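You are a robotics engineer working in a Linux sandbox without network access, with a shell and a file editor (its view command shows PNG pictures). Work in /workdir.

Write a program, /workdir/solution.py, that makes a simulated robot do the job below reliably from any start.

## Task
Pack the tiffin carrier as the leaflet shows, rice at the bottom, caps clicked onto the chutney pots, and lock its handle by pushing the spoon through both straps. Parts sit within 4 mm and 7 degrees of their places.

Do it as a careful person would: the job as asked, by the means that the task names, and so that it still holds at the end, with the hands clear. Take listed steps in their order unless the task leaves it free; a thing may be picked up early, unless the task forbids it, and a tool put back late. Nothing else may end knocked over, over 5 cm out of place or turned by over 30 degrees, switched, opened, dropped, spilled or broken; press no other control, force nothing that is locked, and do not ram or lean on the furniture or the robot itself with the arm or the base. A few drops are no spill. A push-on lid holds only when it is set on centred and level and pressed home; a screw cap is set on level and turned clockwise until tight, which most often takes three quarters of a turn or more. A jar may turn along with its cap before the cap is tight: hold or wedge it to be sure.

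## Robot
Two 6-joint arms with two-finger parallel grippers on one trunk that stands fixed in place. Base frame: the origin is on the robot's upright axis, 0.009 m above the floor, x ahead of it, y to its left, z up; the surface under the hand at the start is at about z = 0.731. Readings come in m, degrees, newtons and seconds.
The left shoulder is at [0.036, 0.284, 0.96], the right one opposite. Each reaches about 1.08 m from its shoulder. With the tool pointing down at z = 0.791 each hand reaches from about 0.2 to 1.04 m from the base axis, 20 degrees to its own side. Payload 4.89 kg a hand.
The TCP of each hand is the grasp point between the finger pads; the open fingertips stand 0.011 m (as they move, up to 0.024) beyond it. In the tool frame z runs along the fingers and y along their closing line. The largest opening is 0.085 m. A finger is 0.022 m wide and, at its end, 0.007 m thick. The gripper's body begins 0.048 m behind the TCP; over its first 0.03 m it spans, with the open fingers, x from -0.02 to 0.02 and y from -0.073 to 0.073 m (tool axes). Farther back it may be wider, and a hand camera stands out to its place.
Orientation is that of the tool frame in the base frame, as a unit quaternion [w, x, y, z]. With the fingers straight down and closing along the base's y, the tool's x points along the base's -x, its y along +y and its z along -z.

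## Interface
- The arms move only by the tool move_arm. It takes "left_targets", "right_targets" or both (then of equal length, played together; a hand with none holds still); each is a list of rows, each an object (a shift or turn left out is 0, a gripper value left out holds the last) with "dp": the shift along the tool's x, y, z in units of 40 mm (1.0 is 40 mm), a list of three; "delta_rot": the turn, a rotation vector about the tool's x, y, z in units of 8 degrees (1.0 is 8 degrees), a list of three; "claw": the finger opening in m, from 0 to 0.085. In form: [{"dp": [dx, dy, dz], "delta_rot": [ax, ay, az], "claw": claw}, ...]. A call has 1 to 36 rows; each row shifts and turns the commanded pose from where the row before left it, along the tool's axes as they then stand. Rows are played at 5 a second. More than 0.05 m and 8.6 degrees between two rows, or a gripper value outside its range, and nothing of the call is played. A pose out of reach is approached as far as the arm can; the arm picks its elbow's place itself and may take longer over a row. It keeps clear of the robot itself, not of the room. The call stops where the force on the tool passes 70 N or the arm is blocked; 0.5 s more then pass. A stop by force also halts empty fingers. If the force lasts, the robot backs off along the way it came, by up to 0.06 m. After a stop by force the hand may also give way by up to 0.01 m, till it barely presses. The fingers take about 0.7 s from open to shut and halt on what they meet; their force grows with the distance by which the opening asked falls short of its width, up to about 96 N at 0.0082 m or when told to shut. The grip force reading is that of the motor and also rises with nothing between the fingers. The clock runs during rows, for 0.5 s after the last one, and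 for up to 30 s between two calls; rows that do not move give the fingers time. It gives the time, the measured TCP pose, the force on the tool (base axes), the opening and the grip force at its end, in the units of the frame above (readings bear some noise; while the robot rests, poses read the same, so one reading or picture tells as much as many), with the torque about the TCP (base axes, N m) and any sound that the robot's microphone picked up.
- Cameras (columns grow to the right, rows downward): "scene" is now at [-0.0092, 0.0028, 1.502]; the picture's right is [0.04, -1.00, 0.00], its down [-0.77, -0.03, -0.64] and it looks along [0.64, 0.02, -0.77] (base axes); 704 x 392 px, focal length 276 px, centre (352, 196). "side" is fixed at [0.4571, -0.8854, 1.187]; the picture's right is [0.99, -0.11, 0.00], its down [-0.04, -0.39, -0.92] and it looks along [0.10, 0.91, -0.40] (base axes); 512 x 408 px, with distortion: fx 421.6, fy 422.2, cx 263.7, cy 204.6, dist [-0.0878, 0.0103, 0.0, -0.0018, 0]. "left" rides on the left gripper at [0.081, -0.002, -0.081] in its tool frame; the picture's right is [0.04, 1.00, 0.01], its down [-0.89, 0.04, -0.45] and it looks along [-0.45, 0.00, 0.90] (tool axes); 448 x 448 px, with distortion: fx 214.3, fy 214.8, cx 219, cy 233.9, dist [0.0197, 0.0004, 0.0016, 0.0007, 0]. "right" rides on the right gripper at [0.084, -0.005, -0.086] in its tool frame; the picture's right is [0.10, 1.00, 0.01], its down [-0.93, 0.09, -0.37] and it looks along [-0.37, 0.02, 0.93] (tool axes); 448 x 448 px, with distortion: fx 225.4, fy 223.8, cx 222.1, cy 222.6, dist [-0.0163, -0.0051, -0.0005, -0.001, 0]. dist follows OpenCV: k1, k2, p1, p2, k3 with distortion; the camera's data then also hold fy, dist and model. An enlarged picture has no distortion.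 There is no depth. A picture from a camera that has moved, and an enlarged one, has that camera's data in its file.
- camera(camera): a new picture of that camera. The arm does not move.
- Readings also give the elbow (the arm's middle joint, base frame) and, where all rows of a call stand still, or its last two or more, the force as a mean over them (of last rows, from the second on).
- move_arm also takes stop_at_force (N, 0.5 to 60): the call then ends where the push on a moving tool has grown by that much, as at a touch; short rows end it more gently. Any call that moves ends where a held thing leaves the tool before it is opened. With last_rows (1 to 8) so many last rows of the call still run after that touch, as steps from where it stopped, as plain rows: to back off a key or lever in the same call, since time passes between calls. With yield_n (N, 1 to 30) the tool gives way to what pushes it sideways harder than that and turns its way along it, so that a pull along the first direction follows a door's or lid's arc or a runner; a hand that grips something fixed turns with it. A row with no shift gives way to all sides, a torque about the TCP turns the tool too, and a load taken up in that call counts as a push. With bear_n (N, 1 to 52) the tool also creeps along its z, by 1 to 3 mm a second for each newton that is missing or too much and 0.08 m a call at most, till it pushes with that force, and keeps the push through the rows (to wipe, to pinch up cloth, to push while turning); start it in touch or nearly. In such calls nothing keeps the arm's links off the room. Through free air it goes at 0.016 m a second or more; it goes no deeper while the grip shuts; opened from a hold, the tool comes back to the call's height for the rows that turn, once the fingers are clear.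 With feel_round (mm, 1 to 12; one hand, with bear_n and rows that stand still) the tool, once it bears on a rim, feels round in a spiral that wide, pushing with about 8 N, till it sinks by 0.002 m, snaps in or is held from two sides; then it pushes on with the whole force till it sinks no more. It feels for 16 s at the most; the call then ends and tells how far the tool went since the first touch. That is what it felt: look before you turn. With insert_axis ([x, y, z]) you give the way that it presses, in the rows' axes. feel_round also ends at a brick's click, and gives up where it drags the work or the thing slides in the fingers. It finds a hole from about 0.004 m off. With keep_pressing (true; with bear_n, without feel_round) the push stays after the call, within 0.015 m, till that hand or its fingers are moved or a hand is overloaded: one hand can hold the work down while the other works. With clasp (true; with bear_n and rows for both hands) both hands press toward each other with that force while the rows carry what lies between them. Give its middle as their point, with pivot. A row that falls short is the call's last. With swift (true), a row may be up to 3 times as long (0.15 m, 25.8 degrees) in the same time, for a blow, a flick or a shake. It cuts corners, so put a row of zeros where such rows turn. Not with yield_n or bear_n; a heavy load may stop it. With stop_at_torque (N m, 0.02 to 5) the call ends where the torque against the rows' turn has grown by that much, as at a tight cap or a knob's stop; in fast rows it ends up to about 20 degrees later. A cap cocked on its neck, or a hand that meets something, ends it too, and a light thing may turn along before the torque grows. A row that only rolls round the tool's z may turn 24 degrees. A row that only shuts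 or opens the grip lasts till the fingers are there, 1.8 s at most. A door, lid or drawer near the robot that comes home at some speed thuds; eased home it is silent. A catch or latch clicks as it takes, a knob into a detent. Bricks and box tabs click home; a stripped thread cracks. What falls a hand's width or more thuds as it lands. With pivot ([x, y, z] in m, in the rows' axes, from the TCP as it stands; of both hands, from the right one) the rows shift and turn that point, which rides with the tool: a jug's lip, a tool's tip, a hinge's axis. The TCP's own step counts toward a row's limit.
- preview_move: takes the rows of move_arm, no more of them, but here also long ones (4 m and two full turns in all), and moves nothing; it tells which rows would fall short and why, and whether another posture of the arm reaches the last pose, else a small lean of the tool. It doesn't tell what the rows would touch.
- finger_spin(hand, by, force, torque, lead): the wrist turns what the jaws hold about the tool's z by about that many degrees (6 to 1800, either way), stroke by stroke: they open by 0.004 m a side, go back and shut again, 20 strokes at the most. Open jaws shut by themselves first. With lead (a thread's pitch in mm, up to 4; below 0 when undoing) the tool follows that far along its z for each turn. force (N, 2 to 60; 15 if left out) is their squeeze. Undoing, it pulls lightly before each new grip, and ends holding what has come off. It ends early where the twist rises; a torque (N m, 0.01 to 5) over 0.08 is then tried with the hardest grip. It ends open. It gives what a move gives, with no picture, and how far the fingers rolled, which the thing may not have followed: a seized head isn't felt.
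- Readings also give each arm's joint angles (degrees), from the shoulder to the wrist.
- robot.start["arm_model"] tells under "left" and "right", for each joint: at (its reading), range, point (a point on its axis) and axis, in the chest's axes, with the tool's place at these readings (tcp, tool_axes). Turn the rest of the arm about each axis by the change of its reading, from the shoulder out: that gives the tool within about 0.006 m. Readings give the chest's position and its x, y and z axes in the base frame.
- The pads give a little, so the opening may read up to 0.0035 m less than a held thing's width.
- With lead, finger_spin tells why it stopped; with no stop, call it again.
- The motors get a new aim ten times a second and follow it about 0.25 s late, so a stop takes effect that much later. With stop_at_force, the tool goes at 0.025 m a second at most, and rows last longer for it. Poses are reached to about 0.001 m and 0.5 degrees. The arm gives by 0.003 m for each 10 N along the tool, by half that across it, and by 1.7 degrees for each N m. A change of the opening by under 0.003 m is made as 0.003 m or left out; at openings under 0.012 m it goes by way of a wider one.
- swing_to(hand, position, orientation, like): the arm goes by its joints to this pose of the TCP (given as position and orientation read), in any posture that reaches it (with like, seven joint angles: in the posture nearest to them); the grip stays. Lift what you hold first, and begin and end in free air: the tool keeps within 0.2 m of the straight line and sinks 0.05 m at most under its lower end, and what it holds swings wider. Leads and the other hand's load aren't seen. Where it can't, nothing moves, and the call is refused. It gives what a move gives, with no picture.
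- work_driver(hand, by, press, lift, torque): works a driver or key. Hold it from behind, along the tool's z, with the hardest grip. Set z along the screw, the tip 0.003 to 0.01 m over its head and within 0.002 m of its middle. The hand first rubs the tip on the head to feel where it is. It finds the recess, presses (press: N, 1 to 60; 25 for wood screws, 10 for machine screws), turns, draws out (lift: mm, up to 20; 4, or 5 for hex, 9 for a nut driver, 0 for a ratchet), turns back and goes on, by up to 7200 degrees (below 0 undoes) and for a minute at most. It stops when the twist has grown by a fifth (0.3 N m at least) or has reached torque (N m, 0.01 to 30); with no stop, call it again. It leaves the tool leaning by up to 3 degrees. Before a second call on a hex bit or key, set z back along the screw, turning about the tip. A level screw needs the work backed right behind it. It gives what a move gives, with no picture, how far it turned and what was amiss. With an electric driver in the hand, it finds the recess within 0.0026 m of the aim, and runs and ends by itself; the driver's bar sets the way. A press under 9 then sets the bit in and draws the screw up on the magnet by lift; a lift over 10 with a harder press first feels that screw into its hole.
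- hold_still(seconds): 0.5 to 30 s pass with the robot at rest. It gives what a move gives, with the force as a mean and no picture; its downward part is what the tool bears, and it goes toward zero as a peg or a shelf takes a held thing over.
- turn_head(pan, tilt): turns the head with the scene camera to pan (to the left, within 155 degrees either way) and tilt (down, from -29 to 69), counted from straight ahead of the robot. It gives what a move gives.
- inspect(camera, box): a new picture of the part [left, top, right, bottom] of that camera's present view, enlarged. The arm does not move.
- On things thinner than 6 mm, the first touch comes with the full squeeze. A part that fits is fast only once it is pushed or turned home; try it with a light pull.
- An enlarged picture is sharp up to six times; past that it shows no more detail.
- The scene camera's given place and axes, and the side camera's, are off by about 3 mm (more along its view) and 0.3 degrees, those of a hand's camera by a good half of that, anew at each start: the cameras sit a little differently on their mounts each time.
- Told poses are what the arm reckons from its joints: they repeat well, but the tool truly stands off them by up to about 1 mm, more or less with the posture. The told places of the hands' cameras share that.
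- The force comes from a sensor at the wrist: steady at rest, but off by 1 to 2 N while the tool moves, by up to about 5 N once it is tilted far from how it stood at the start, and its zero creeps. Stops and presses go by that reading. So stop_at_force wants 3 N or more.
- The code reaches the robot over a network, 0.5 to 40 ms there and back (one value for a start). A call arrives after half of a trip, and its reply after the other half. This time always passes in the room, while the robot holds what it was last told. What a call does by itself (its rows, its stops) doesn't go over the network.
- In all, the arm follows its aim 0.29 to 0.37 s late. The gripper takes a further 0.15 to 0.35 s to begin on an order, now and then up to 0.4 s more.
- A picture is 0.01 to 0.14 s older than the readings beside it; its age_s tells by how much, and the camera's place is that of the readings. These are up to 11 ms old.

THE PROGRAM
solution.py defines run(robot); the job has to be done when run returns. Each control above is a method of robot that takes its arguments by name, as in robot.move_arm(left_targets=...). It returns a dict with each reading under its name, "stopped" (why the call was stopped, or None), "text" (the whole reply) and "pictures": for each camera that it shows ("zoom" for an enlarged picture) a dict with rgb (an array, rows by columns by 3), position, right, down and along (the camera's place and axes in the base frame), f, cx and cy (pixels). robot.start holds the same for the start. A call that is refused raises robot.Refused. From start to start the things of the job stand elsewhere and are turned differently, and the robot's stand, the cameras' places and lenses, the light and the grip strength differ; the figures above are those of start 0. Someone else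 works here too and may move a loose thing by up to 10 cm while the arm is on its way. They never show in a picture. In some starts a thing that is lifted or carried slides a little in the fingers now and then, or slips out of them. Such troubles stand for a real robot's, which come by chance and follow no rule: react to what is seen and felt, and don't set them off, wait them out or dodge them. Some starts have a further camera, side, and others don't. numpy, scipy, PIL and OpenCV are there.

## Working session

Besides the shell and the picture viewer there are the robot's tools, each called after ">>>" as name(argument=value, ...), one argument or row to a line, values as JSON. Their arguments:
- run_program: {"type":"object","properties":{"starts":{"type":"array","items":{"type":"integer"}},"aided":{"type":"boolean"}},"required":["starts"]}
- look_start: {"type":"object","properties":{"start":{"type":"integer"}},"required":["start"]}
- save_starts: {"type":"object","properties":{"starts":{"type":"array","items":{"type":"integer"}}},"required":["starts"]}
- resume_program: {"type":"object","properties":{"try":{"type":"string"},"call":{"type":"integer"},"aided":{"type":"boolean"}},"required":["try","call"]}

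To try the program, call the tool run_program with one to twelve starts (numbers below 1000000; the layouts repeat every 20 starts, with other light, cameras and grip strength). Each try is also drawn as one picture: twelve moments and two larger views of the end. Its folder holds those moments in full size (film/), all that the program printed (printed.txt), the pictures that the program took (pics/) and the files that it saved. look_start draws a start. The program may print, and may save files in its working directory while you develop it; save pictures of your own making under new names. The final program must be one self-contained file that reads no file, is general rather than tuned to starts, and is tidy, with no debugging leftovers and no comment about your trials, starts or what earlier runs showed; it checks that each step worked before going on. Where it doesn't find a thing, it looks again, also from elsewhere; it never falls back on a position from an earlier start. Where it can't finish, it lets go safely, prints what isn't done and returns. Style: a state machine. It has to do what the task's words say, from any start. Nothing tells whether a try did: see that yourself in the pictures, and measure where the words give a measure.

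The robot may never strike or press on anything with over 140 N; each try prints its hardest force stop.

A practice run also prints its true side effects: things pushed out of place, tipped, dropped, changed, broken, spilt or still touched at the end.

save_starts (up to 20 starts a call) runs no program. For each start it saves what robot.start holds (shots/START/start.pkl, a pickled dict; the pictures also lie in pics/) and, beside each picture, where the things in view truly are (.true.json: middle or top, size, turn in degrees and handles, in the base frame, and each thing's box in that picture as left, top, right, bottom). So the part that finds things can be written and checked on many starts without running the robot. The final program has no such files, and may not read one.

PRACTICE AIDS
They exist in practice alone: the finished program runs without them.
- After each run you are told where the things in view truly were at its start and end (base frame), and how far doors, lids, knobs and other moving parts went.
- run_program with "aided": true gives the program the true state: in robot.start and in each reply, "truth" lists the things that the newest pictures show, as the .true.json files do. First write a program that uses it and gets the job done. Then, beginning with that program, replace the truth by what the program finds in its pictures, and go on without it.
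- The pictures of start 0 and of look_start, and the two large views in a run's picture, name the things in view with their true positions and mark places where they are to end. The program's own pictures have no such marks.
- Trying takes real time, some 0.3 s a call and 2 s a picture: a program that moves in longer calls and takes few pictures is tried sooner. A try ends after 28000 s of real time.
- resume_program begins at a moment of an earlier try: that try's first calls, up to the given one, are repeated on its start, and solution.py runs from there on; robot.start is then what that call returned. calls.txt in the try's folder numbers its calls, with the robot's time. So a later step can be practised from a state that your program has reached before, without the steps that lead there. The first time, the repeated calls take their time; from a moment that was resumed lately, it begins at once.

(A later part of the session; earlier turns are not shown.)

View /workdir/tmp/a.png

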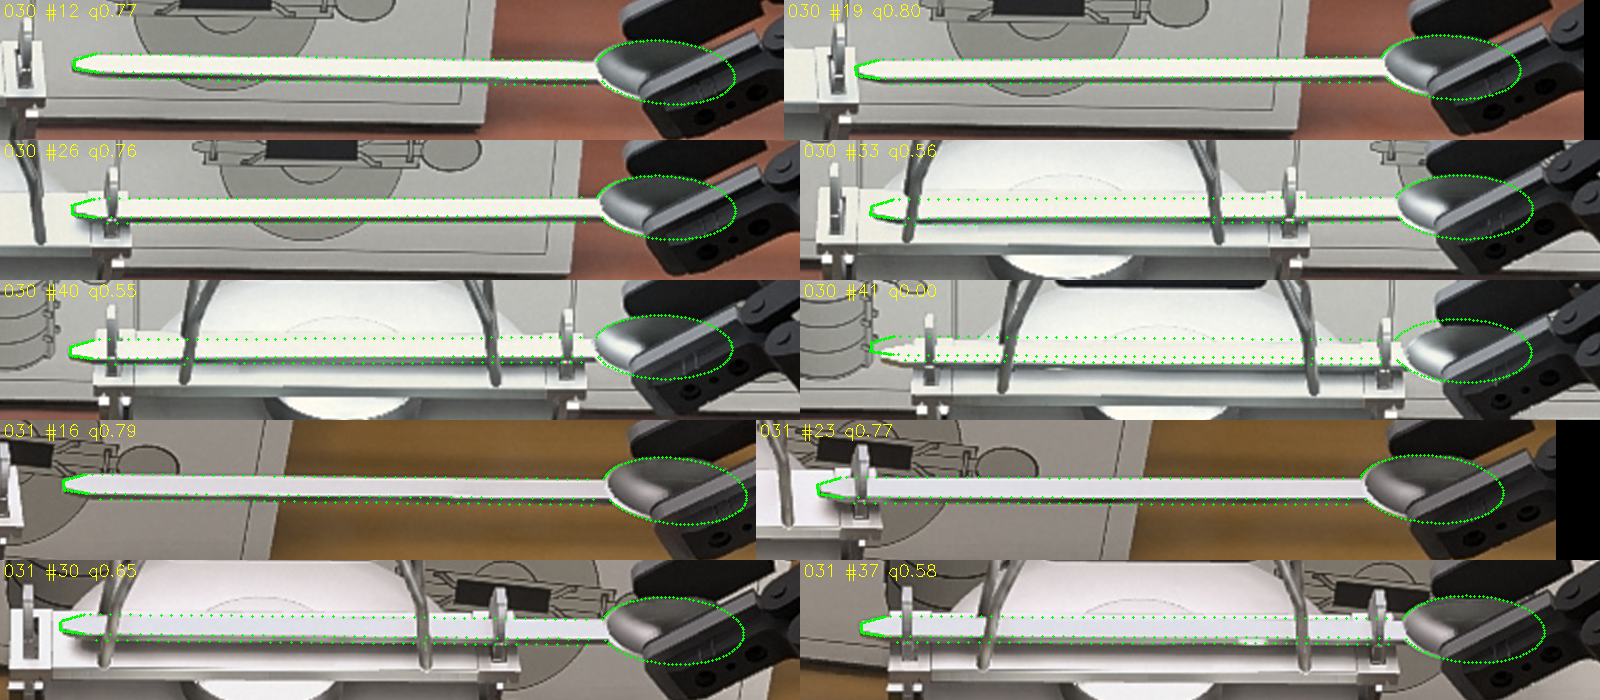

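```bash
cd /workdir && wc -l src/*.py && ls tools tmp | head -80
```

```text
   98 src/a_geometry.py
   45 src/b_gripper.py
   60 src/c_view.py
  233 src/d_parts.py
  256 src/e_sight.py
  107 src/f_bench.py
  161 src/g_arm.py
  213 src/h_plan.py
  537 src/i_job.py
 1710 total
tmp:
a.png
b.png
ba.py
c.png
cal.pkl
cal0.pkl
claws.pkl
e.py
e1.py
g1.py
g2.py
g3.py
g4.py
h1.py
h2.py
h3.py
h4.py
ims.pkl
m.py
m1.py
m2.py
m3.py
m4.py
m5.py
o1.txt
o2.txt
p1.py
p2.py
reach.py
rows.pkl
s1.py
s2.py
s3.py
src028
t1.py
t10.py
t2.py
t3.py
t4.py
t5.py
t6.py
t7.py
t8.py
t9.py
u1.py
u2.py
u3.py
u4.py
u5.py
u6.py
u7.py
x1.py
x2.py
x3.py

tools:
build.sh
d.py
ed.py
ef.py
f.py
k.py
l.py
mont.py
q.py
resume.sh
s.py
sheet.py
shorts.py
slips.py
sp.py
t.py
tab.py
v.py
```

```bash
cd /workdir && cat src/a_*.py src/b_*.py src/c_*.py src/d_*.py
```

```text
"""Packs the tiffin carrier as its leaflet shows and locks the handle with the spoon.

Lengths are in millimetres and angles in degrees, in the robot's base frame. A part's own frame has its origin in
the middle of its foot, z up, and x along its straps, lugs or length. Sizes are nominal: the cameras measure the
one factor by which the set at hand differs from them.
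"""
from dataclasses import dataclass, field, replace
from enum import Enum, auto
from functools import lru_cache, partial
from itertools import product
from operator import attrgetter

import cv2
import numpy as np
from scipy.spatial.transform import Rotation


class Trouble(Exception):
    """A step did not go as it should."""


# ---------------------------------------------------------------------------------------------------- geometry

UP = np.array([0.0, 0.0, 1.0])


class Pose:
    """A rigid placement. It is applied to another pose, or to points, with @."""

    def __init__(self, p=(0, 0, 0), axes=np.eye(3)):
        self.p = np.array(p, float)
        self.axes = np.array(axes, float)

    def __matmul__(self, other):
        if isinstance(other, Pose):
            return Pose(self.p + self.axes @ other.p, self.axes @ other.axes)
        return np.asarray(other) @ self.axes.T + self.p

    def inverse(self):
        return Pose(-self.p @ self.axes, self.axes.T)

    def moved(self, step):
        return Pose(self.p + step, self.axes)

    def raised(self, height):
        return self.moved(UP * height)

    def levelled(self):
        return Pose(self.p, turn(z=self.yaw).axes)

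    @property
    def yaw(self):
        """The turn about the upright that remains once the tilt is taken out."""
        a = self.axes
        return np.degrees(np.arctan2(a[1, 0] - a[0, 1], a[0, 0] + a[1, 1]))

    @property
    def tilt(self):
        return np.degrees(np.arccos(np.clip(self.axes[2, 2], -1, 1)))

    @property
    def rotation(self):
        return Rotation.from_matrix(self.axes).as_rotvec(degrees=True)


def shift(x=0.0, y=0.0, z=0.0):
    return Pose((x, y, z))


def turn(x=0.0, y=0.0, z=0.0):
    return Pose(axes=cv2.Rodrigues(np.radians([x, y, z]))[0])


def down(yaw=0.0, pitch=0.0):
    """The tool pointing down, turned about the upright and then leant about its closing line."""
    return turn(z=yaw) @ turn(y=180 + pitch)


def unit(vectors):
    return vectors / (np.linalg.norm(vectors, axis=-1, keepdims=True) + 1e-12)


def wrap(angle, period=360):
    return (angle + period / 2) % period - period / 2


def apart(a, b):
    """The distance of two points as seen from above."""
    return np.linalg.norm((np.asarray(a) - b)[..., :2], axis=-1)


def circle(radius, z, count):
    angles = np.linspace(0, 2 * np.pi, count, endpoint=False)
    return np.c_[radius * np.cos(angles), radius * np.sin(angles), np.full(count, z)]


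def lattice(xs, ys, zs):
    return np.stack(np.meshgrid(xs, ys, zs, indexing="ij"), -1).reshape(-1, 3).astype(float)


# ----------------------------------------------------------------------------------------------------- gripper

WIDE_OPEN = 85.0


def finger_reach(opening):
    """How far the fingertips stand beyond the TCP: they swing on links."""
    return np.sqrt(57.5 ** 2 - (opening / 2 - 5.7) ** 2) - 33


@lru_cache(8)
def gripper_boxes(opening):
    """The hand as boxes in the tool frame, indexed by box, axis and (low, high)."""
    y, z = opening / 2, finger_reach(opening)
    finger = [(-11, 11, y, y + 7.5, z - 38, z),
              (-7.5, 7.5, y + 7.5, y + 12, z - 38, z - 6),
              (-7.5, 7.5, y + 7.5, y + 14, z - 38, z - 9),
              (-13, 13, y + 1, y + 16, z - 60, z - 38),
              (-7.5, 7.5, y + 14, y + 33, z - 60, z - 42),
              (-18, 18, 5, y + 12, -88, z - 60),
              (-6, 6, y + 12, y / 2 + 54, -58, z - 60),
              (-6, 6, 20, 71, -86, -55)]
    mirrored = [(x0, x1, -y1, -y0, z0, z1) for x0, x1, y0, y1, z0, z1 in finger]
    body = [(-13, 13, -43, 43, -110, -50), (-55, -30, -17, 17, -123, -81),
            (-38, 38, -22, 22, -240, -99), (-22, 22, -38, 38, -240, -99), (-31, 31, -31, 31, -240, -99)]
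    camera = [(62, 104, -19, 19, -120, -79), (35, 75, -8, 8, -128, -101)]
    return np.array(finger + mirrored + body + camera, np.float32).reshape(-1, 3, 2)


def lowest_point(tool, opening):
    return tool.p[2] + (gripper_boxes(opening) * tool.axes[2][:, None]).min(axis=2).sum(axis=1).min()


def clearances(obstacles, tool, opening):
    """The hand's distance from each set of points, as far as 20, leaving out what lies well below it."""
    boxes, floor = gripper_boxes(opening), lowest_point(tool, opening) - 1.5
    distances = np.full(len(obstacles), 20.0)
    for index, points in enumerate(obstacles):
        local = tool.inverse() @ points[points[:, 2] > floor]
        local = local[np.all(np.abs(local - (25, 0, -105)) < (100, 95, 155), axis=1), None].astype(np.float32)
        gaps = np.maximum(np.maximum(boxes[:, :, 0] - local, local - boxes[:, :, 1]), 0)
        distances[index] = np.sqrt(np.einsum("ijk,ijk->ij", gaps, gaps).min(initial=400))
    return distances


# ---------------------------------------------------------------------------------------------------- pictures

def camera_pose(picture):
    axes = np.array([picture["right"], picture["down"], picture["along"]]).T
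    return Pose(1000 * np.array(picture["position"]), Rotation.from_matrix(axes).as_matrix())


class View:
    """An undistorted picture, where it was taken from, and the hand that may hide some of it."""

    def __init__(self, picture, correction, tool=None, opening=None):
        self.rgb = picture["rgb"]
        self.tones = cv2.GaussianBlur(16 * np.sqrt(self.rgb.astype(np.float32) + 8), (0, 0), 0.8)
        self.pose = camera_pose(picture) @ correction
        self.focal = picture["f"]
        self.middle = np.array([picture["cx"], picture["cy"]]) - 0.5
        self.hidden = np.zeros(self.rgb.shape[:2], np.uint8)
        for box in gripper_boxes(opening)[:17] if tool else ():
            corners = self.pixels(tool @ lattice(*(box + (-1, 1))))
            cv2.fillConvexPoly(self.hidden, cv2.convexHull(np.clip(corners, -3e4, 3e4).astype(np.int32)), 1)

    def pixels(self, points):
        local = self.pose.inverse() @ points
        return self.focal * local[..., :2] / np.maximum(local[..., 2:], 1) + self.middle

    def sample(self, image, points):
        """The image's values at a two-dimensional array of points."""
        where = self.pixels(points).astype(np.float32)
        return cv2.remap(image, where, None, cv2.INTER_LINEAR, borderMode=cv2.BORDER_REPLICATE)

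    def pixel_size(self, point):
        return max((self.pose.inverse() @ point)[2], 30) / self.focal

    def shows(self, points):
        """Which points lie in the picture and not behind the fingers."""
        where = self.pixels(points)
        inside = np.all((where > 3) & (where < np.array(self.rgb.shape[1::-1]) - 4), axis=-1)
        where = (where * inside[..., None]).astype(int)
        return inside & (self.hidden[where[..., 1], where[..., 0]] == 0)


class Camera:
    """Takes enlarged pictures of a place. It rides on a hand or stands still."""

    def __init__(self, robot, name, carrier=Pose()):
        self.robot, self.name = robot, name
        self.lens = robot.camera(camera=name)["pictures"][name]
        self.mount = carrier.inverse() @ camera_pose(self.lens)
        self.correction = Pose()

    def view(self, point, radius, tool=None, opening=None):
        x, y, depth = ((tool or Pose()) @ self.mount @ self.correction).inverse() @ point
        size = np.array(self.lens["rgb"].shape[1::-1])
        half = size * np.clip(self.lens["f"] * radius / depth / size.min(), 1 / 12, 1 / 2)
        middle = self.lens["f"] * np.array([x, y]) / depth + (self.lens["cx"], self.lens["cy"])
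        middle = np.clip(middle, half, size - half)
        box = [int(round(edge)) for edge in np.r_[middle - half, middle + half]]
        return View(self.robot.inspect(camera=self.name, box=box)["pictures"]["zoom"], self.correction, tool, opening)


# ------------------------------------------------------------------------------------------------------- parts

TIN_RADIUS, TIN_HEIGHT, TIN_WALL, TIN_FLOOR, TIN_PITCH = 63.6, 47.0, 1.25, 4.5, 43.0
FRAME_FLOOR, STRAP_AT, STRAP_TOP, SLOT_SILL, HANDLE_SEAT = 3.3, 67.6, 172.6, 155.3, 150.0
BOARD_HEIGHT, DIVIDER_TOP, LINER_TOP, POT_HEIGHT, LID_HEIGHT = 11.3, 14.0, 12.5, 27.0, 18.0


@dataclass
class Outline:
    """Edge points with their tangents.

    Seen from the eye, the part's own colour lies left of an outer edge (sense 1), right of an inner edge (-1), and
    on either side of an edge of sense 0.
    """
    points: np.ndarray
    tangents: np.ndarray
    sense: np.ndarray

    def __add__(self, other):
        return Outline(np.r_[self.points, other.points], np.r_[self.tangents, other.tangents],
                       np.r_[self.sense, other.sense])

    def __getitem__(self, which):
        return Outline(self.points[which], self.tangents[which], self.sense[which])

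    def placed(self, pose, scale=1.0):
        return Outline(pose @ (scale * self.points), self.tangents @ pose.axes.T, self.sense)

    def both_ends(self):
        return self + self.placed(turn(z=180))

    def inner(self):
        return Outline(self.points, self.tangents, -self.sense)

    def either_side(self):
        return Outline(self.points, self.tangents, 0 * self.sense)


def trace(corners, spacing=2.0, closed=False):
    corners = np.array(corners, float)
    if closed:
        corners = np.r_[corners, corners[:1]]
    sides = np.diff(corners, axis=0)
    marks = np.r_[0, np.cumsum(np.linalg.norm(sides, axis=1))]
    count = int(marks[-1] / spacing) + 1
    along = (np.arange(count) + 0.5) * marks[-1] / count
    side = np.searchsorted(marks, along) - 1
    tangents = unit(sides[side])
    return Outline(corners[side] + tangents * (along - marks[side])[:, None], tangents, np.ones(count))


def flat(corners, z, spacing=2.0, closed=False):
    return trace([(x, y, z) for x, y in corners], spacing, closed)


def ring(radius, z, spacing=2.0):
    return trace(circle(radius, z, 180), spacing, closed=True)


def silhouette(points, eye, spacing=1.5):
    """The outline of the convex solid that the points span."""
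    toward = unit(eye - points.mean(axis=0))
    right = unit(np.cross((0, 1, 0), toward))
    seen = (points - eye) @ np.c_[right, np.cross(toward, right)] / ((eye - points) @ toward)[:, None]
    return trace(points[cv2.convexHull(np.float32(1000 * seen), returnPoints=False)[:, 0]], spacing, closed=True)


def sighted(points, eye, z):
    """Where the lines of sight to some points pass a height."""
    rays = eye - points
    return points[:, :2] + rays[:, :2] * (z - points[:, 2:]) / rays[:, 2:]


def revolved(profile):
    return np.vstack([circle(radius, z, 60) for radius, z in profile])


def rim(radius, wall, z, spacing):
    return ring(radius, z, spacing) + ring(radius - wall, z, spacing).inner()


TIN_RIM = rim(TIN_RADIUS, TIN_WALL, TIN_HEIGHT, 3.5)
LUG_TOP = flat([(65.5, -1.45), (74.3, -1.45), (74.3, 1.45), (65.5, 1.45)], 0, 1.2)
LUG_BODY = lattice((62, 74.3), (-1.45, 1.45), (-9.8, 0))
LUG_PLACES = [turn(z=yaw) @ shift(0, y, TIN_HEIGHT - 9.8) for yaw, y in product((0, 180), (-10.8, 10.8))]


def tin_outline(eye):
    outline = TIN_RIM
    for place in LUG_PLACES:
        sides = silhouette(LUG_BODY, place.inverse() @ eye).either_side()
        lug = (LUG_TOP + sides[(sides.points[:, 2] < -0.5) & (sides.points[:, 0] > 65)]).placed(place)
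        outline += lug[apart(sighted(lug.points, eye, TIN_HEIGHT), 0) > TIN_RADIUS + 1]
    return outline


def strap_outline(eye, lowest, spacing):
    faces = STRAP_AT + np.array([-1.4, 1.4])
    corners = np.r_[lattice(faces, (-8.25, 8.25), (lowest, STRAP_TOP - 7.8)), lattice(faces, (-3.5, 3.5), STRAP_TOP)]
    strap = silhouette(corners, eye, spacing).either_side()
    return strap[strap.points[:, 2] > lowest + 1]


def straps_outline(eye, lowest=SLOT_SILL - 6, spacing=0.8):
    half_turn = turn(z=180)
    return strap_outline(eye, lowest, spacing) + strap_outline(half_turn @ eye, lowest, spacing).placed(half_turn)


def frame_outline(eye):
    floor = ring(61.6, FRAME_FLOOR, 3)
    chock = flat([(64, -9.5), (72, -9.5), (72, 9.5), (64, 9.5)], 5.7)
    chocks = (chock.placed(turn(z=45)) + chock.placed(turn(z=-45))).both_ends()
    return floor[np.abs(floor.points[:, 1]) > 10] + chocks + straps_outline(eye, FRAME_FLOOR, 4)


def leaflet_outline(eye):
    return trace([(40, 209, 50), (0, 209, -8), (0, -209, -8), (40, -209, 50)], 4)


IDLI_BODY = revolved([(14, 0), (19.6, 2.8), (22.1, 6), (22.95, 11.7), (22.4, 13.8), (20.4, 16.1), (16.3, 18.7), (9, 21)])
CAP_BODY = revolved([(24.4, 0), (24.4, 9.8), (23.4, 11)])
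LADDU_BALL = revolved([(14.4, 11.8), (15.2, 15), (14.8, 18.5), (11.55, 26.5), (7.4, 30.5), (3, 31.8)])


def pot_outline(eye):
    return rim(21.6, 1.0, POT_HEIGHT, 1.5)


def lid_outline(eye):
    return ring(64, 5.5, 3) + ring(23, LID_HEIGHT).either_side()


def handle_outline(eye):
    """The plate and its slots, as far as the grip above them doesn't hide them."""
    end = flat([(20, -12.25), (73.6, -12.25), (73.6, 12.25), (20, 12.25)], 4.0)
    slot = flat([(65.35, -9), (69.85, -9), (69.85, 9), (65.35, 9)], 4.0, 1.2, closed=True).inner()
    plate = (end + slot).both_ends()
    return plate[np.any(np.abs(sighted(plate.points, eye, 48)) > (33, 9.5), axis=1)]


def lower_edge(eye, ends, half_width, z):
    """The lower edge of a bar's side, if the eye is far enough to that side to make it out."""
    edge = flat([(x, np.copysign(half_width, eye[1])) for x in ends], z, 3).either_side()
    return edge if abs(eye[1]) > 0.6 * eye[2] else edge[:0]


def seated_handle_outline(eye):
    tips = straps_outline(eye + HANDLE_SEAT * UP, HANDLE_SEAT + 4).placed(shift(z=-HANDLE_SEAT))
    return handle_outline(eye).either_side() + tips + lower_edge(eye, (-73.6, 73.6), 12.25, 0)


def spoon_outline(eye):
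    stem = flat([(55, 4.25), (-92, 4.25)], 5.3, 3) + flat([(-92, -4.25), (55, -4.25)], 5.3, 3)
    tip = trace([(-92, 4.25, 5.3), (-99, 2, 4.6), (-99, -2, 4.6), (-92, -4.25, 5.3)], 0.4)
    bowl = trace(circle(1, 5.1, 60) * (20.7, 14.4, 1) + (78, 0, 0), 1.2, closed=True)
    return stem + tip + bowl[bowl.points[:, 0] > 58] + lower_edge(eye, (-90, 55), 4.25, 3)


def span(low, high, spacing=6.0):
    return np.linspace(low, high, int((high - low) / spacing) + 2)


def disc(radius, z):
    points = lattice(span(-radius, radius), span(-radius, radius), z)
    return np.r_[points[apart(points, 0) < radius], ring(radius, z, 4).points]


def tin_solid(filling):
    rings = [(TIN_RADIUS - TIN_WALL / 2, z) for z in span(5, TIN_HEIGHT, 10)]
    return np.vstack([disc(60, filling)] + [ring(radius, z, 4).points for radius, z in rings] +
                     [lattice((-74, -69, 69, 74), (-12, 12), (28, 37))])


FRAME_SOLID = np.r_[disc(72, 5.7), lattice((-69, -66.2, 66.2, 69), span(-8.25, 8.25), span(0, STRAP_TOP))]
LEAFLET_SOLID = turn(y=-56).moved((-10, 0, -10)) @ lattice(span(0, 320, 10), span(-218, 218, 10), 0)
HANDLE_SOLID = np.vstack([lattice(span(-x, x), (-y, y), z)
                          for x, y, z in ((73.6, 12.3, 5), (46, 12, 18), (39, 10, 32), (31, 8, 44), (31, 8, 55))])
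SPOON_SOLID = np.r_[spoon_outline(UP).points, lattice((-76, 34), span(-15, 15), 2)]
BOARD_SOLID = lattice(span(-375, 375), span(-95, 224), 0)

PALE, WARM, BLUE = np.array([0.25, 0.3, 0.45]), np.array([0.6, 0.1, -0.7]), np.array([-0.6, 0.0, 0.6])


@dataclass(eq=False)
class Kind:
    """What the parts of one sort have in common."""
    name: str
    outline: callable           # its edges as seen from a point
    solid: np.ndarray           # points on its surface, for keeping clear of it
    radius: float
    level: float                # the height of its outline
    period: int = 0             # the turn after which it looks the same, 0 if it is round
    yaws: range = range(1)      # the turns to try when spotting it
    tint: np.ndarray = field(default_factory=lambda: PALE)

    def seen(self, pose, scale, eye):
        return self.outline(pose.inverse() @ eye / scale).placed(pose, scale)

    @property
    def small(self):
        return self.radius < 30

    @property
    def plain(self):
        """The kind without the details that are too small to spot it by."""
        return ANY_TIN if self in TINS else self

    @property
    def on_any_ground(self):
        """The kind as it is sought in front of steel or paper, where a pale part may be the darker one."""
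        if self not in (IDLI, LID, HANDLE, SPOON):
            return self
        return replace(self, outline=lambda eye: self.outline(eye).either_side())


LEAFLET = Kind("leaflet", leaflet_outline, LEAFLET_SOLID, 209, 0, 360, range(-24, 25, 2))
FRAME = Kind("frame", frame_outline, FRAME_SOLID, 72, FRAME_FLOOR, 180, range(60, 121, 3))
STRAPS = Kind("straps", straps_outline, FRAME_SOLID, 72, SLOT_SILL, 180)
ANY_TIN = Kind("tin", lambda eye: TIN_RIM, TIN_RIM.points, 74, TIN_HEIGHT)
RICE_TIN = Kind("rice tin", tin_outline, tin_solid(32.6), 74, TIN_HEIGHT, 180)
QUARTERED_TIN = Kind("quartered tin", tin_outline, tin_solid(DIVIDER_TOP), 74, TIN_HEIGHT, 180)
GREEN_TIN = Kind("green tin", tin_outline, tin_solid(LINER_TOP), 74, TIN_HEIGHT, 180)
LID = Kind("lid", lid_outline, np.r_[disc(64, 6.5), disc(40, 9.5), disc(23, LID_HEIGHT)], 64, 5.5)
HANDLE = Kind("handle", handle_outline, HANDLE_SOLID, 75, 4, 180, range(0, 180, 4))
SEATED_HANDLE = Kind("seated handle", seated_handle_outline, HANDLE_SOLID, 75, 4, 180, range(0, 180, 4))
SPOON = Kind("spoon", spoon_outline, SPOON_SOLID, 99, 5, 360, range(0, 360, 3))
CAP = Kind("cap", partial(silhouette, CAP_BODY), CAP_BODY, 24.5, 5.5, tint=BLUE)
POT = Kind("pot", pot_outline, revolved([(21.5, z) for z in (3, 11, 19, POT_HEIGHT)]), 21.5, POT_HEIGHT)
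IDLI = Kind("idli", partial(silhouette, IDLI_BODY), IDLI_BODY, 23, 10.5)
LADDU = Kind("laddu", partial(silhouette, LADDU_BALL), LADDU_BALL, 16, 18, tint=WARM)
TINS = RICE_TIN, QUARTERED_TIN, GREEN_TIN
```

```bash
cd /workdir && cat src/e_*.py src/f_*.py
```

```text
# --------------------------------------------------------------------------------------- finding and measuring

@dataclass
class Fit:
    """A part's pose and size, and the share of its visible outline that lies on edges in the pictures."""
    pose: Pose
    scale: float
    quality: float
    correction: Pose


# How far from the outline edges are sought, in each round of a fit.
CLOSE_REACHES, REACHES, WIDE_REACHES = (1.2, 1, 0.6), (3, 2, 1, 0.6), (4, 3, 2, 1, 1, 0.6)


def best_of(fits):
    return max(fits, key=attrgetter("quality"), default=None)


def nearest_edges(view, outline, tint, reach):
    """For each outline point: the direction across the edge, the way to the best edge, and that edge's strength."""
    across = unit(np.cross(outline.tangents, view.pose.p - outline.points))
    step = view.pixel_size(outline.points.mean(axis=0))
    count = max(2, int(reach / step) + 1)
    offsets = np.arange(-count - 2, count + 3)
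    line = outline.points[:, None] + across[:, None] * (offsets * step)[:, None]
    profile = sum(view.sample(view.tones, line + outline.tangents[:, None] * step * k) for k in (-1.5, 0, 1.5)) / 3
    fall = (profile[:, :-2] - profile[:, 2:]) / 2
    sense = outline.sense[:, None]
    strength = np.where(sense, sense * (fall @ tint), np.sqrt((fall ** 2).mean(axis=2)))
    before, here, after = strength[:, :-2], strength[:, 1:-1], strength[:, 2:]
    merit = np.where((here >= before) & (here > after), here, 0) * np.exp(-0.5 * (offsets[2:-2] / count) ** 2)
    best = np.arange(len(merit)), merit.argmax(axis=1)
    fraction = 0.5 * (after - before)[best] / np.maximum((2 * here - before - after)[best], 1e-6)
    return across, (offsets[2:-2][best[1]] + np.clip(fraction, -0.5, 0.5)) * step, here[best] * (merit[best] > 0)


def fit(kind, views, guess, scale, slack, reaches=REACHES, pivot=None):
    """Lays a part's outline onto the edges in the views.

    The slack says how far each unknown may be off: shift and turn in the pivot's axes, then, where given, the
    scale, and shift and turn of the camera on its mount.
    """
    pivot = pivot or guess
    slack = np.r_[slack, np.zeros(13 - len(slack))]
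    found, gone = Fit(guess, scale, 0.0, Pose()), np.zeros(13)
    for reach in reaches:
        middle = (found.pose @ guess.inverse() @ pivot).p
        slopes, errors, strengths = [], [], []
        for view in views:
            whole = kind.seen(found.pose, found.scale, view.pose.p)
            outline = whole[view.shows(whole.points)]
            if len(outline.points) < 8:
                continue
            across, error, strength = nearest_edges(view, outline, kind.tint, reach)
            levers, rays = outline.points - middle, outline.points - view.pose.p
            slopes.append(np.c_[across @ pivot.axes, np.radians(np.cross(levers, across)) @ pivot.axes,
                                np.sum((outline.points - found.pose.p) * across, axis=1),
                                -across @ view.pose.axes, -np.radians(np.cross(rays, across)) @ view.pose.axes])
            errors.append(error)
            strengths.append(strength)
        if not slopes:
            return Fit(guess, scale, 0.0, Pose())
        slopes, errors = np.vstack(slopes) * slack, np.concatenate(errors)
        trust = np.clip(np.concatenate(strengths) / 4 - 0.25, 0, 1)
        change = np.zeros(13)
        for spread in np.geomspace(reach, max(reach / 4, 0.2), 8):
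            weighted = slopes.T * 2 * trust / (1 + ((errors - slopes @ change) / spread) ** 2) ** 2
            change = np.linalg.solve(weighted @ slopes + np.eye(13), weighted @ errors - gone)
        gone += change
        borne = np.exp(-2 * (errors - slopes @ change) ** 2) * (trust > 0.1)
        quality = borne.sum() / max(len(borne), 0.4 * len(whole.points))
        change *= slack
        about = Pose(middle, pivot.axes)
        pose = about @ turn(*change[3:6]).moved(change[:3]) @ about.inverse() @ found.pose
        nudge = turn(*change[10:]).moved(change[7:10])
        for view in views:
            view.pose = view.pose @ nudge
        found = Fit(pose, found.scale * (1 + change[6]), quality, found.correction @ nudge)
    return found


def refit(kind, views, guesses, scale, slack):
    """The best fit from several guesses. A fit has to be the better the further it lies from the first guess."""
    def merit(found):
        change = guesses[0].inverse() @ found.pose
        return found.quality - 0.02 * (np.linalg.norm(change.p) + abs(change.yaw))
    close = fit(kind, views, guesses[0], scale, slack, CLOSE_REACHES)
    return max([close] + [fit(kind, views, guess, scale, slack) for guess in guesses], key=merit)


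def spot(kind, view, around, extent, scale, yaws=(0,), cell=1.5, most=1):
    """Slides a part's outline over the level plane round a pose; gives the best (score, pose) pairs."""
    margin = int(1.3 * kind.radius * scale / cell) + 3
    xs, ys = (cell * np.arange(-int(half / cell) - margin, int(half / cell) + margin + 1) for half in extent)
    middle = around.p + UP * kind.level * scale
    plane = (middle + lattice(xs, ys, 0)).reshape(len(xs), len(ys), 3)
    blur = 0.4 * cell / view.pixel_size(middle)
    plan = view.sample(cv2.GaussianBlur(view.tones @ np.float32(kind.tint), (0, 0), blur), plane)
    rise = np.tensordot((1, 1j), np.gradient(cv2.GaussianBlur(plan, (0, 0), 0.7)), 1)
    rise *= view.shows(plane) / np.hypot(np.abs(rise), 4)
    scores = []
    for yaw in yaws:
        outline = kind.seen(around @ turn(z=yaw), scale, view.pose.p)
        outline = outline[outline.sense == outline.sense.max()]
        power = 1 if outline.sense[0] else 2    # squaring a direction drops its sign
        rays = outline.points - view.pose.p
        inward = unit(np.cross(outline.tangents, rays)[:, :2])
        cells = (view.pose.p + rays * (middle - view.pose.p)[2] / rays[:, 2:] - middle)[:, :2] / cell
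        cells = np.rint(cells - outline.sense[0] * inward / 2).astype(int) + margin
        stencil = np.zeros((2 * margin + 1,) * 2, complex)
        np.add.at(stencil, tuple(np.clip(cells, 0, 2 * margin).T), (inward @ (1, 1j)) ** power / len(rays))
        scores.append(sum(cv2.matchTemplate(np.float32(half(rise ** power)), np.float32(half(stencil)), cv2.TM_CCORR)
                          for half in (np.real, np.imag)))
    best, turned = np.max(scores, axis=0), np.argmax(scores, axis=0)
    peaks = np.argwhere(best == cv2.dilate(best, np.ones((int(20 / cell) | 1,) * 2)))
    peaks = peaks[np.argsort(-best[tuple(peaks.T)])[:most]]
    return [(float(best[i, j]), around.moved((xs[i + margin], ys[j + margin], 0)) @ turn(z=yaws[turned[i, j]]))
            for i, j in peaks]


def support(kind, views, scale, pose):
    """How well a part's outline at a pose is borne out by the views, from 0 to 1."""
    borne = [np.zeros(1)]
    for view in views:
        outline = kind.seen(pose, scale, view.pose.p)
        _, error, strength = nearest_edges(view, outline, kind.tint, 1.2)
        borne.append((np.clip(strength / 6, 0, 1) * np.exp(-error ** 2))[view.shows(outline.points)])
    return np.concatenate(borne).mean()


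def triangulate(kind, views, guess, scale, extent, height_known=False):
    """Spots a part near a guess in each view and puts it where the lines of sight meet."""
    guess, lift = guess.levelled(), UP * kind.level * scale
    yaws = range(-6, 7) if len(kind.yaws) > 1 else (0,)
    weights = np.diag([1e-3, 1e-3, 1e3 if height_known else 1e-3])
    total = weights @ (guess.p + lift)
    for view in views:
        _, pose = spot(kind.plain, view, guess, (extent, extent), scale, yaws, 1.0)[0]
        ray = unit(pose.p + lift - view.pose.p)
        weights += np.eye(3) - np.outer(ray, ray)
        total += view.pose.p - ray * (ray @ view.pose.p)
    return Pose(np.linalg.solve(weights, total) - lift, pose.axes)


def measure(kind, views, guess, scale, extent=25, twist=90, seated=False):
    """The pose of a part near a guess.

    It counts as level, and if it should be seated as at the height guessed, unless the views clearly say otherwise.
    """
    fits, spin = [], 3 * bool(kind.period)
    for height_known in (True, False) if seated else (False,):
        pose = triangulate(kind, views, guess, scale, extent, height_known)
        if kind in TINS:
            turned = (pose @ turn(z=yaw) for yaw in span(-twist, twist, 1.5))
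            pose = max(turned, key=partial(support, kind, views, scale))
        guesses, rise = ([guess, pose], 0.2) if height_known else ([pose], 5)
        fits.append(refit(kind, views, guesses, scale, (5, 5, rise, 0, 0, spin)))
    lowest = guess.p[2] - 3 if seated else -np.inf
    if fits[-1].pose.p[2] < lowest:
        fits, pose = fits[:1], fits[0].pose
    best = fits[-1] if fits[-1].quality > fits[0].quality + 0.1 else fits[0]
    if kind in (FRAME, LADDU):
        return best
    middle = shift(z=kind.level * scale)
    starts = [pose @ middle @ turn(*lean) for lean in (circle(20, 0, 4) if kind.small else [(0, 0)])]
    slack = 5, 5, 5, 15 * (kind.name != SPOON.name), 15, spin     # the spoon is too narrow to show a roll
    tilted = best_of(fit(kind, views, start @ middle.inverse(), scale, slack, WIDE_REACHES, start) for start in starts)
    margin = 0.06 + 0.07 * kind.small + 0.07 * seated
    return tilted if tilted.quality > best_of(fits).quality + margin and tilted.pose.p[2] > lowest else best


def measure_held(kind, views, tool, held, scale):
    """The pose of a part in the fingers, where it may have slid or turned between the pads."""
    pads = shift(z=18)
    slides = [shift(x=5), shift(x=-5), shift(z=5), shift(z=-5)]
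    slides += [turn(y=angle) for angle in (6, -6, 14, -14) if kind not in (IDLI, LADDU)]
    slid, doubt = [pads @ slide @ pads.inverse() @ held for slide in slides], 0.12
    if kind in TINS:    # a tin slides along its wall
        slid = [held.raised(z) @ turn(z=yaw) for z, yaw in product((0, 5), (0, 3, -3, 6, -6, 9, -9))][1:]
        axes, slack, doubt = tool.axes, (1, 0.1, 2, 1.5, 1.5, 2), 0.03
    elif kind.small:    # one view tells little about its distance
        axes, slack = views[0].pose.axes, (1.5, 1.5, 0.25, 1.5 * (kind in (POT, CAP)))
    else:
        axes, slack = (tool @ held).axes, (1, 1, 0.1 if kind is SPOON else 1, 1.5, 1.5, 2 * bool(kind.period))
    fits, merits = [], []
    for pose, reaches in [(held, CLOSE_REACHES)] + [(pose, WIDE_REACHES) for pose in [held] + slid]:
        start = tool @ pose
        found = fit(kind.on_any_ground, views, start, scale, slack, reaches, Pose(tool @ pads.p, axes))
        fits.append(found)
        merits.append(found.quality - doubt * (np.linalg.norm(found.pose.p - start.p) / 4 + (pose is not held)))
    return fits[np.argmax(merits)]


def sight_spoon(view, handle, spoon, scale):
    """The spoon as seen from the side. The view is laid onto the handle first, so that its errors cancel."""
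    found = fit(SEATED_HANDLE, [view], triangulate(SEATED_HANDLE, [view], handle, scale, 22, height_known=True),
                scale, (3, 3, 0, 0, 0, 1))
    if found.quality < 0.45:
        return Fit(spoon, scale, 0.0, Pose())
    view.pose = handle @ found.pose.inverse() @ view.pose
    bowl, kind = shift(x=78 * scale), SPOON.on_any_ground
    guesses = [spoon @ bowl @ turn(y=pitch).raised(z) @ bowl.inverse()
               for z, pitch in product(span(-6, 6, 1.6), span(-8, 8, 0.7))]
    guesses.sort(key=partial(support, kind, [view], scale), reverse=True)
    return best_of(refit(kind, [view], [guess @ shift(x) for x in (0, 4, -4)], scale, (3, 0, 3, 0, 2))
                   for guess in guesses[:6])


@dataclass
class Look:
    """A part's face in a picture: its colour, how much brighter it is than its surroundings, and how broken up."""
    warmth: float
    green: float
    contrast: float
    roughness: float


def look_of(kind, view, pose, scale):
    rings = np.array([circle(kind.radius * share, kind.level, 48) for share in (0.2, 0.4, 0.5, 0.6, 1.25)])
    tones = view.sample(view.tones, pose @ (scale * rings))
    light = tones[:4].mean(axis=2)
    red, green, blue = np.moveaxis(tones[:4], 2, 0) / light
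    return Look(np.median(red - blue), np.percentile(green - np.maximum(red, blue), 75),
                light.mean() / np.median(tones[4]), 10 * np.abs(np.diff(light[2:], 2)).mean() / light.mean())


# How many parts there are of each kind, the least score of their outline, and their look. The larger come first.
SIGNS = {
    LEAFLET: (1, 0.60, lambda look: True),
    FRAME: (1, 0.70, lambda look: look.roughness < 0.3),
    LID: (1, 0.72, lambda look: look.roughness < 0.17),
    RICE_TIN: (1, 0.45, lambda look: look.warmth > 0.22 and look.roughness > 0.3),
    GREEN_TIN: (1, 0.45, lambda look: look.green > 0.075),
    QUARTERED_TIN: (1, 0.45, lambda look: look.warmth <= 0.22 and look.green <= 0.075 and look.roughness >= 0.17),
    SPOON: (1, 0.75, lambda look: True),
    HANDLE: (1, 0.65, lambda look: True),
    CAP: (2, 0.35, lambda look: look.warmth < -0.15),
    POT: (2, 0.50, lambda look: look.warmth > 0.15 and look.green < -0.07),
    LADDU: (2, 0.60, lambda look: look.warmth > 0.3),
    IDLI: (4, 0.33, lambda look: abs(look.warmth) <= 0.15 and look.contrast > 1.3 and look.roughness < 0.25),
}


def recognise(kind, view, around, extent, scale):
    """A fit for all that looks like a part of a kind, on the level plane round a point."""
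    count, least, suits = SIGNS[kind]
    cell = 4 if kind is LEAFLET else 2.5 if len(kind.yaws) > 1 else 1.5
    for score, pose in spot(kind.plain, view, Pose(around), extent, scale, kind.yaws, cell, 4 * count):
        if score > least and suits(look_of(kind, view, pose, scale)):
            found = fit(kind.plain, [view], pose, scale, (4, 4, 0, 0, 0, 3 * bool(kind.plain.period), 0.03))
            found.quality = (score + found.quality) / 2
            if found.quality > least:
                yield found


# ------------------------------------------------------------------------------------------- what is on the bench

@dataclass(eq=False)
class Part:
    kind: Kind
    pose: Pose
    loose: bool = True
    tries: int = 0
    slips: int = 0
    grasps: tuple = ()      # the tool poses in which it has been taken so far
    home: Pose = None       # where it lay when it was first taken


class Bench:
    """Where the parts are, as last seen. The board's frame is that of the carrier: x to the left, y to the robot."""

    def __init__(self, frame_pose, scale):
        self.board, self.scale = frame_pose, scale
        self.frame = Part(FRAME, frame_pose, loose=False)
        self.parts = [self.frame]

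    def anchor(self, frame_pose, scale):
        """Takes a better measurement of the frame, and carries the other parts along."""
        for part in self.parts:
            part.pose = Pose(frame_pose.p + (part.pose.p - self.board.p) * scale / self.scale, part.pose.axes)
        self.board = self.frame.pose = frame_pose
        self.scale = scale

    def loose(self, kind=None):
        return [part for part in self.parts if part.loose and kind in (None, part.kind)]

    def solid(self, part):
        return part.pose @ (part.kind.solid * (1 if part.kind is LEAFLET else self.scale))

    def obstacles(self, point, but=None):
        """Points on each thing that stands within a hand's length of a place."""
        solids = [self.solid(part) for part in self.parts if part is not but] + [self.board @ (self.scale * BOARD_SOLID)]
        return [points for solid in solids if len(points := solid[apart(solid, point) < 220])]

    @property
    def table(self):
        return self.board.p[2] - BOARD_HEIGHT * self.scale

    @property
    def safe_height(self):
        """Nothing but the leaflet reaches this high."""
        return max(self.solid(part)[:, 2].max() for part in self.parts if part.kind is not LEAFLET) + 16

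    def aside(self, point):
        """How far a point lies to the left of the carrier."""
        return (self.board.inverse() @ point)[0]

    def in_carrier(self, point):
        return apart(point, self.frame.pose.p) < TIN_RADIUS * self.scale

    def contents(self, tin):
        return [part for part in self.parts if tin.kind in TINS and part.kind.small
                and apart(part.pose.p, tin.pose.p) < TIN_RADIUS and 0 < part.pose.p[2] - tin.pose.p[2] < TIN_PITCH]

    def vacant(self, point, part):
        """Whether a part can be at a point: not under the table, and not in the place of its like."""
        return point[2] > self.table - 6 and not any(
            other.kind is part.kind and apart(other.pose.p, point) < part.kind.radius for other in self.parts if other is not part)

    def covered(self, view, point, parts):
        """Whether a view shows a point within the outline of one of the parts."""
        pixel = tuple(map(float, view.pixels(point)))
        outlines = (part.kind.plain.seen(part.pose, self.scale, view.pose.p) for part in parts)
        hulls = [self.solid(part) if part.kind is LEAFLET else outline.points[outline.sense > 0]
                 for part, outline in zip(parts, outlines)]
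        return any(cv2.pointPolygonTest(cv2.convexHull(np.float32(view.pixels(hull))), pixel, False) > 0 for hull in hulls)

    def notice(self, sights):
        """Takes in what is new in some (view, middle, extent), and forgets the places that parts have left."""
        larger = []
        for kind, (count, _, _) in SIGNS.items():
            fixed = [part for part in self.parts if not part.loose]
            count -= sum(part.kind is kind for part in fixed)
            if count == 0 or kind is LEAFLET:
                continue
            finds = [find for view, around, extent in sights for find in recognise(kind, view, around, extent, self.scale)
                     if np.all(np.abs(self.board.inverse() @ find.pose.p) < (570, 340, 100))
                     and not self.covered(view, find.pose.p + UP * kind.level, fixed + larger)]
            seen = []
            for find in sorted(finds, key=lambda find: -find.quality):
                known = [part for part in self.loose(kind) if apart(part.pose.p, find.pose.p) < 24]
                if not known and len(seen) < count:
                    known = [Part(kind, find.pose)]
                    self.parts += known
                seen += [part for part in known if part not in seen]
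            gone = [part for part in self.loose(kind) if part not in seen and (len(seen) == count or any(
                np.all(np.abs(part.pose.p - around)[:2] < extent) for _, around, extent in sights))]
            for part in gone[:max(len(self.loose(kind)) - count, 0)]:
                self.parts.remove(part)
            larger += self.loose(kind)

    def free_spot(self, part):
        """A place on the board with room round it, near the middle if possible. The spoon goes back on its rests."""
        if part.kind is SPOON:
            return part.home or part.pose
        spots = self.board @ (self.scale * lattice(span(-300, 300, 15), span(-20, 150, 15), 0))
        others = np.vstack([self.solid(other)[::3] for other in self.parts if other is not part])
        merits = [min(apart(others, spot).min() - part.kind.radius, 50) + 0.1 * apart(spot, self.board.p)
                  - 0.12 * abs(self.aside(spot)) for spot in spots]
        return Pose(spots[np.argmax(merits)], self.board.axes)
```

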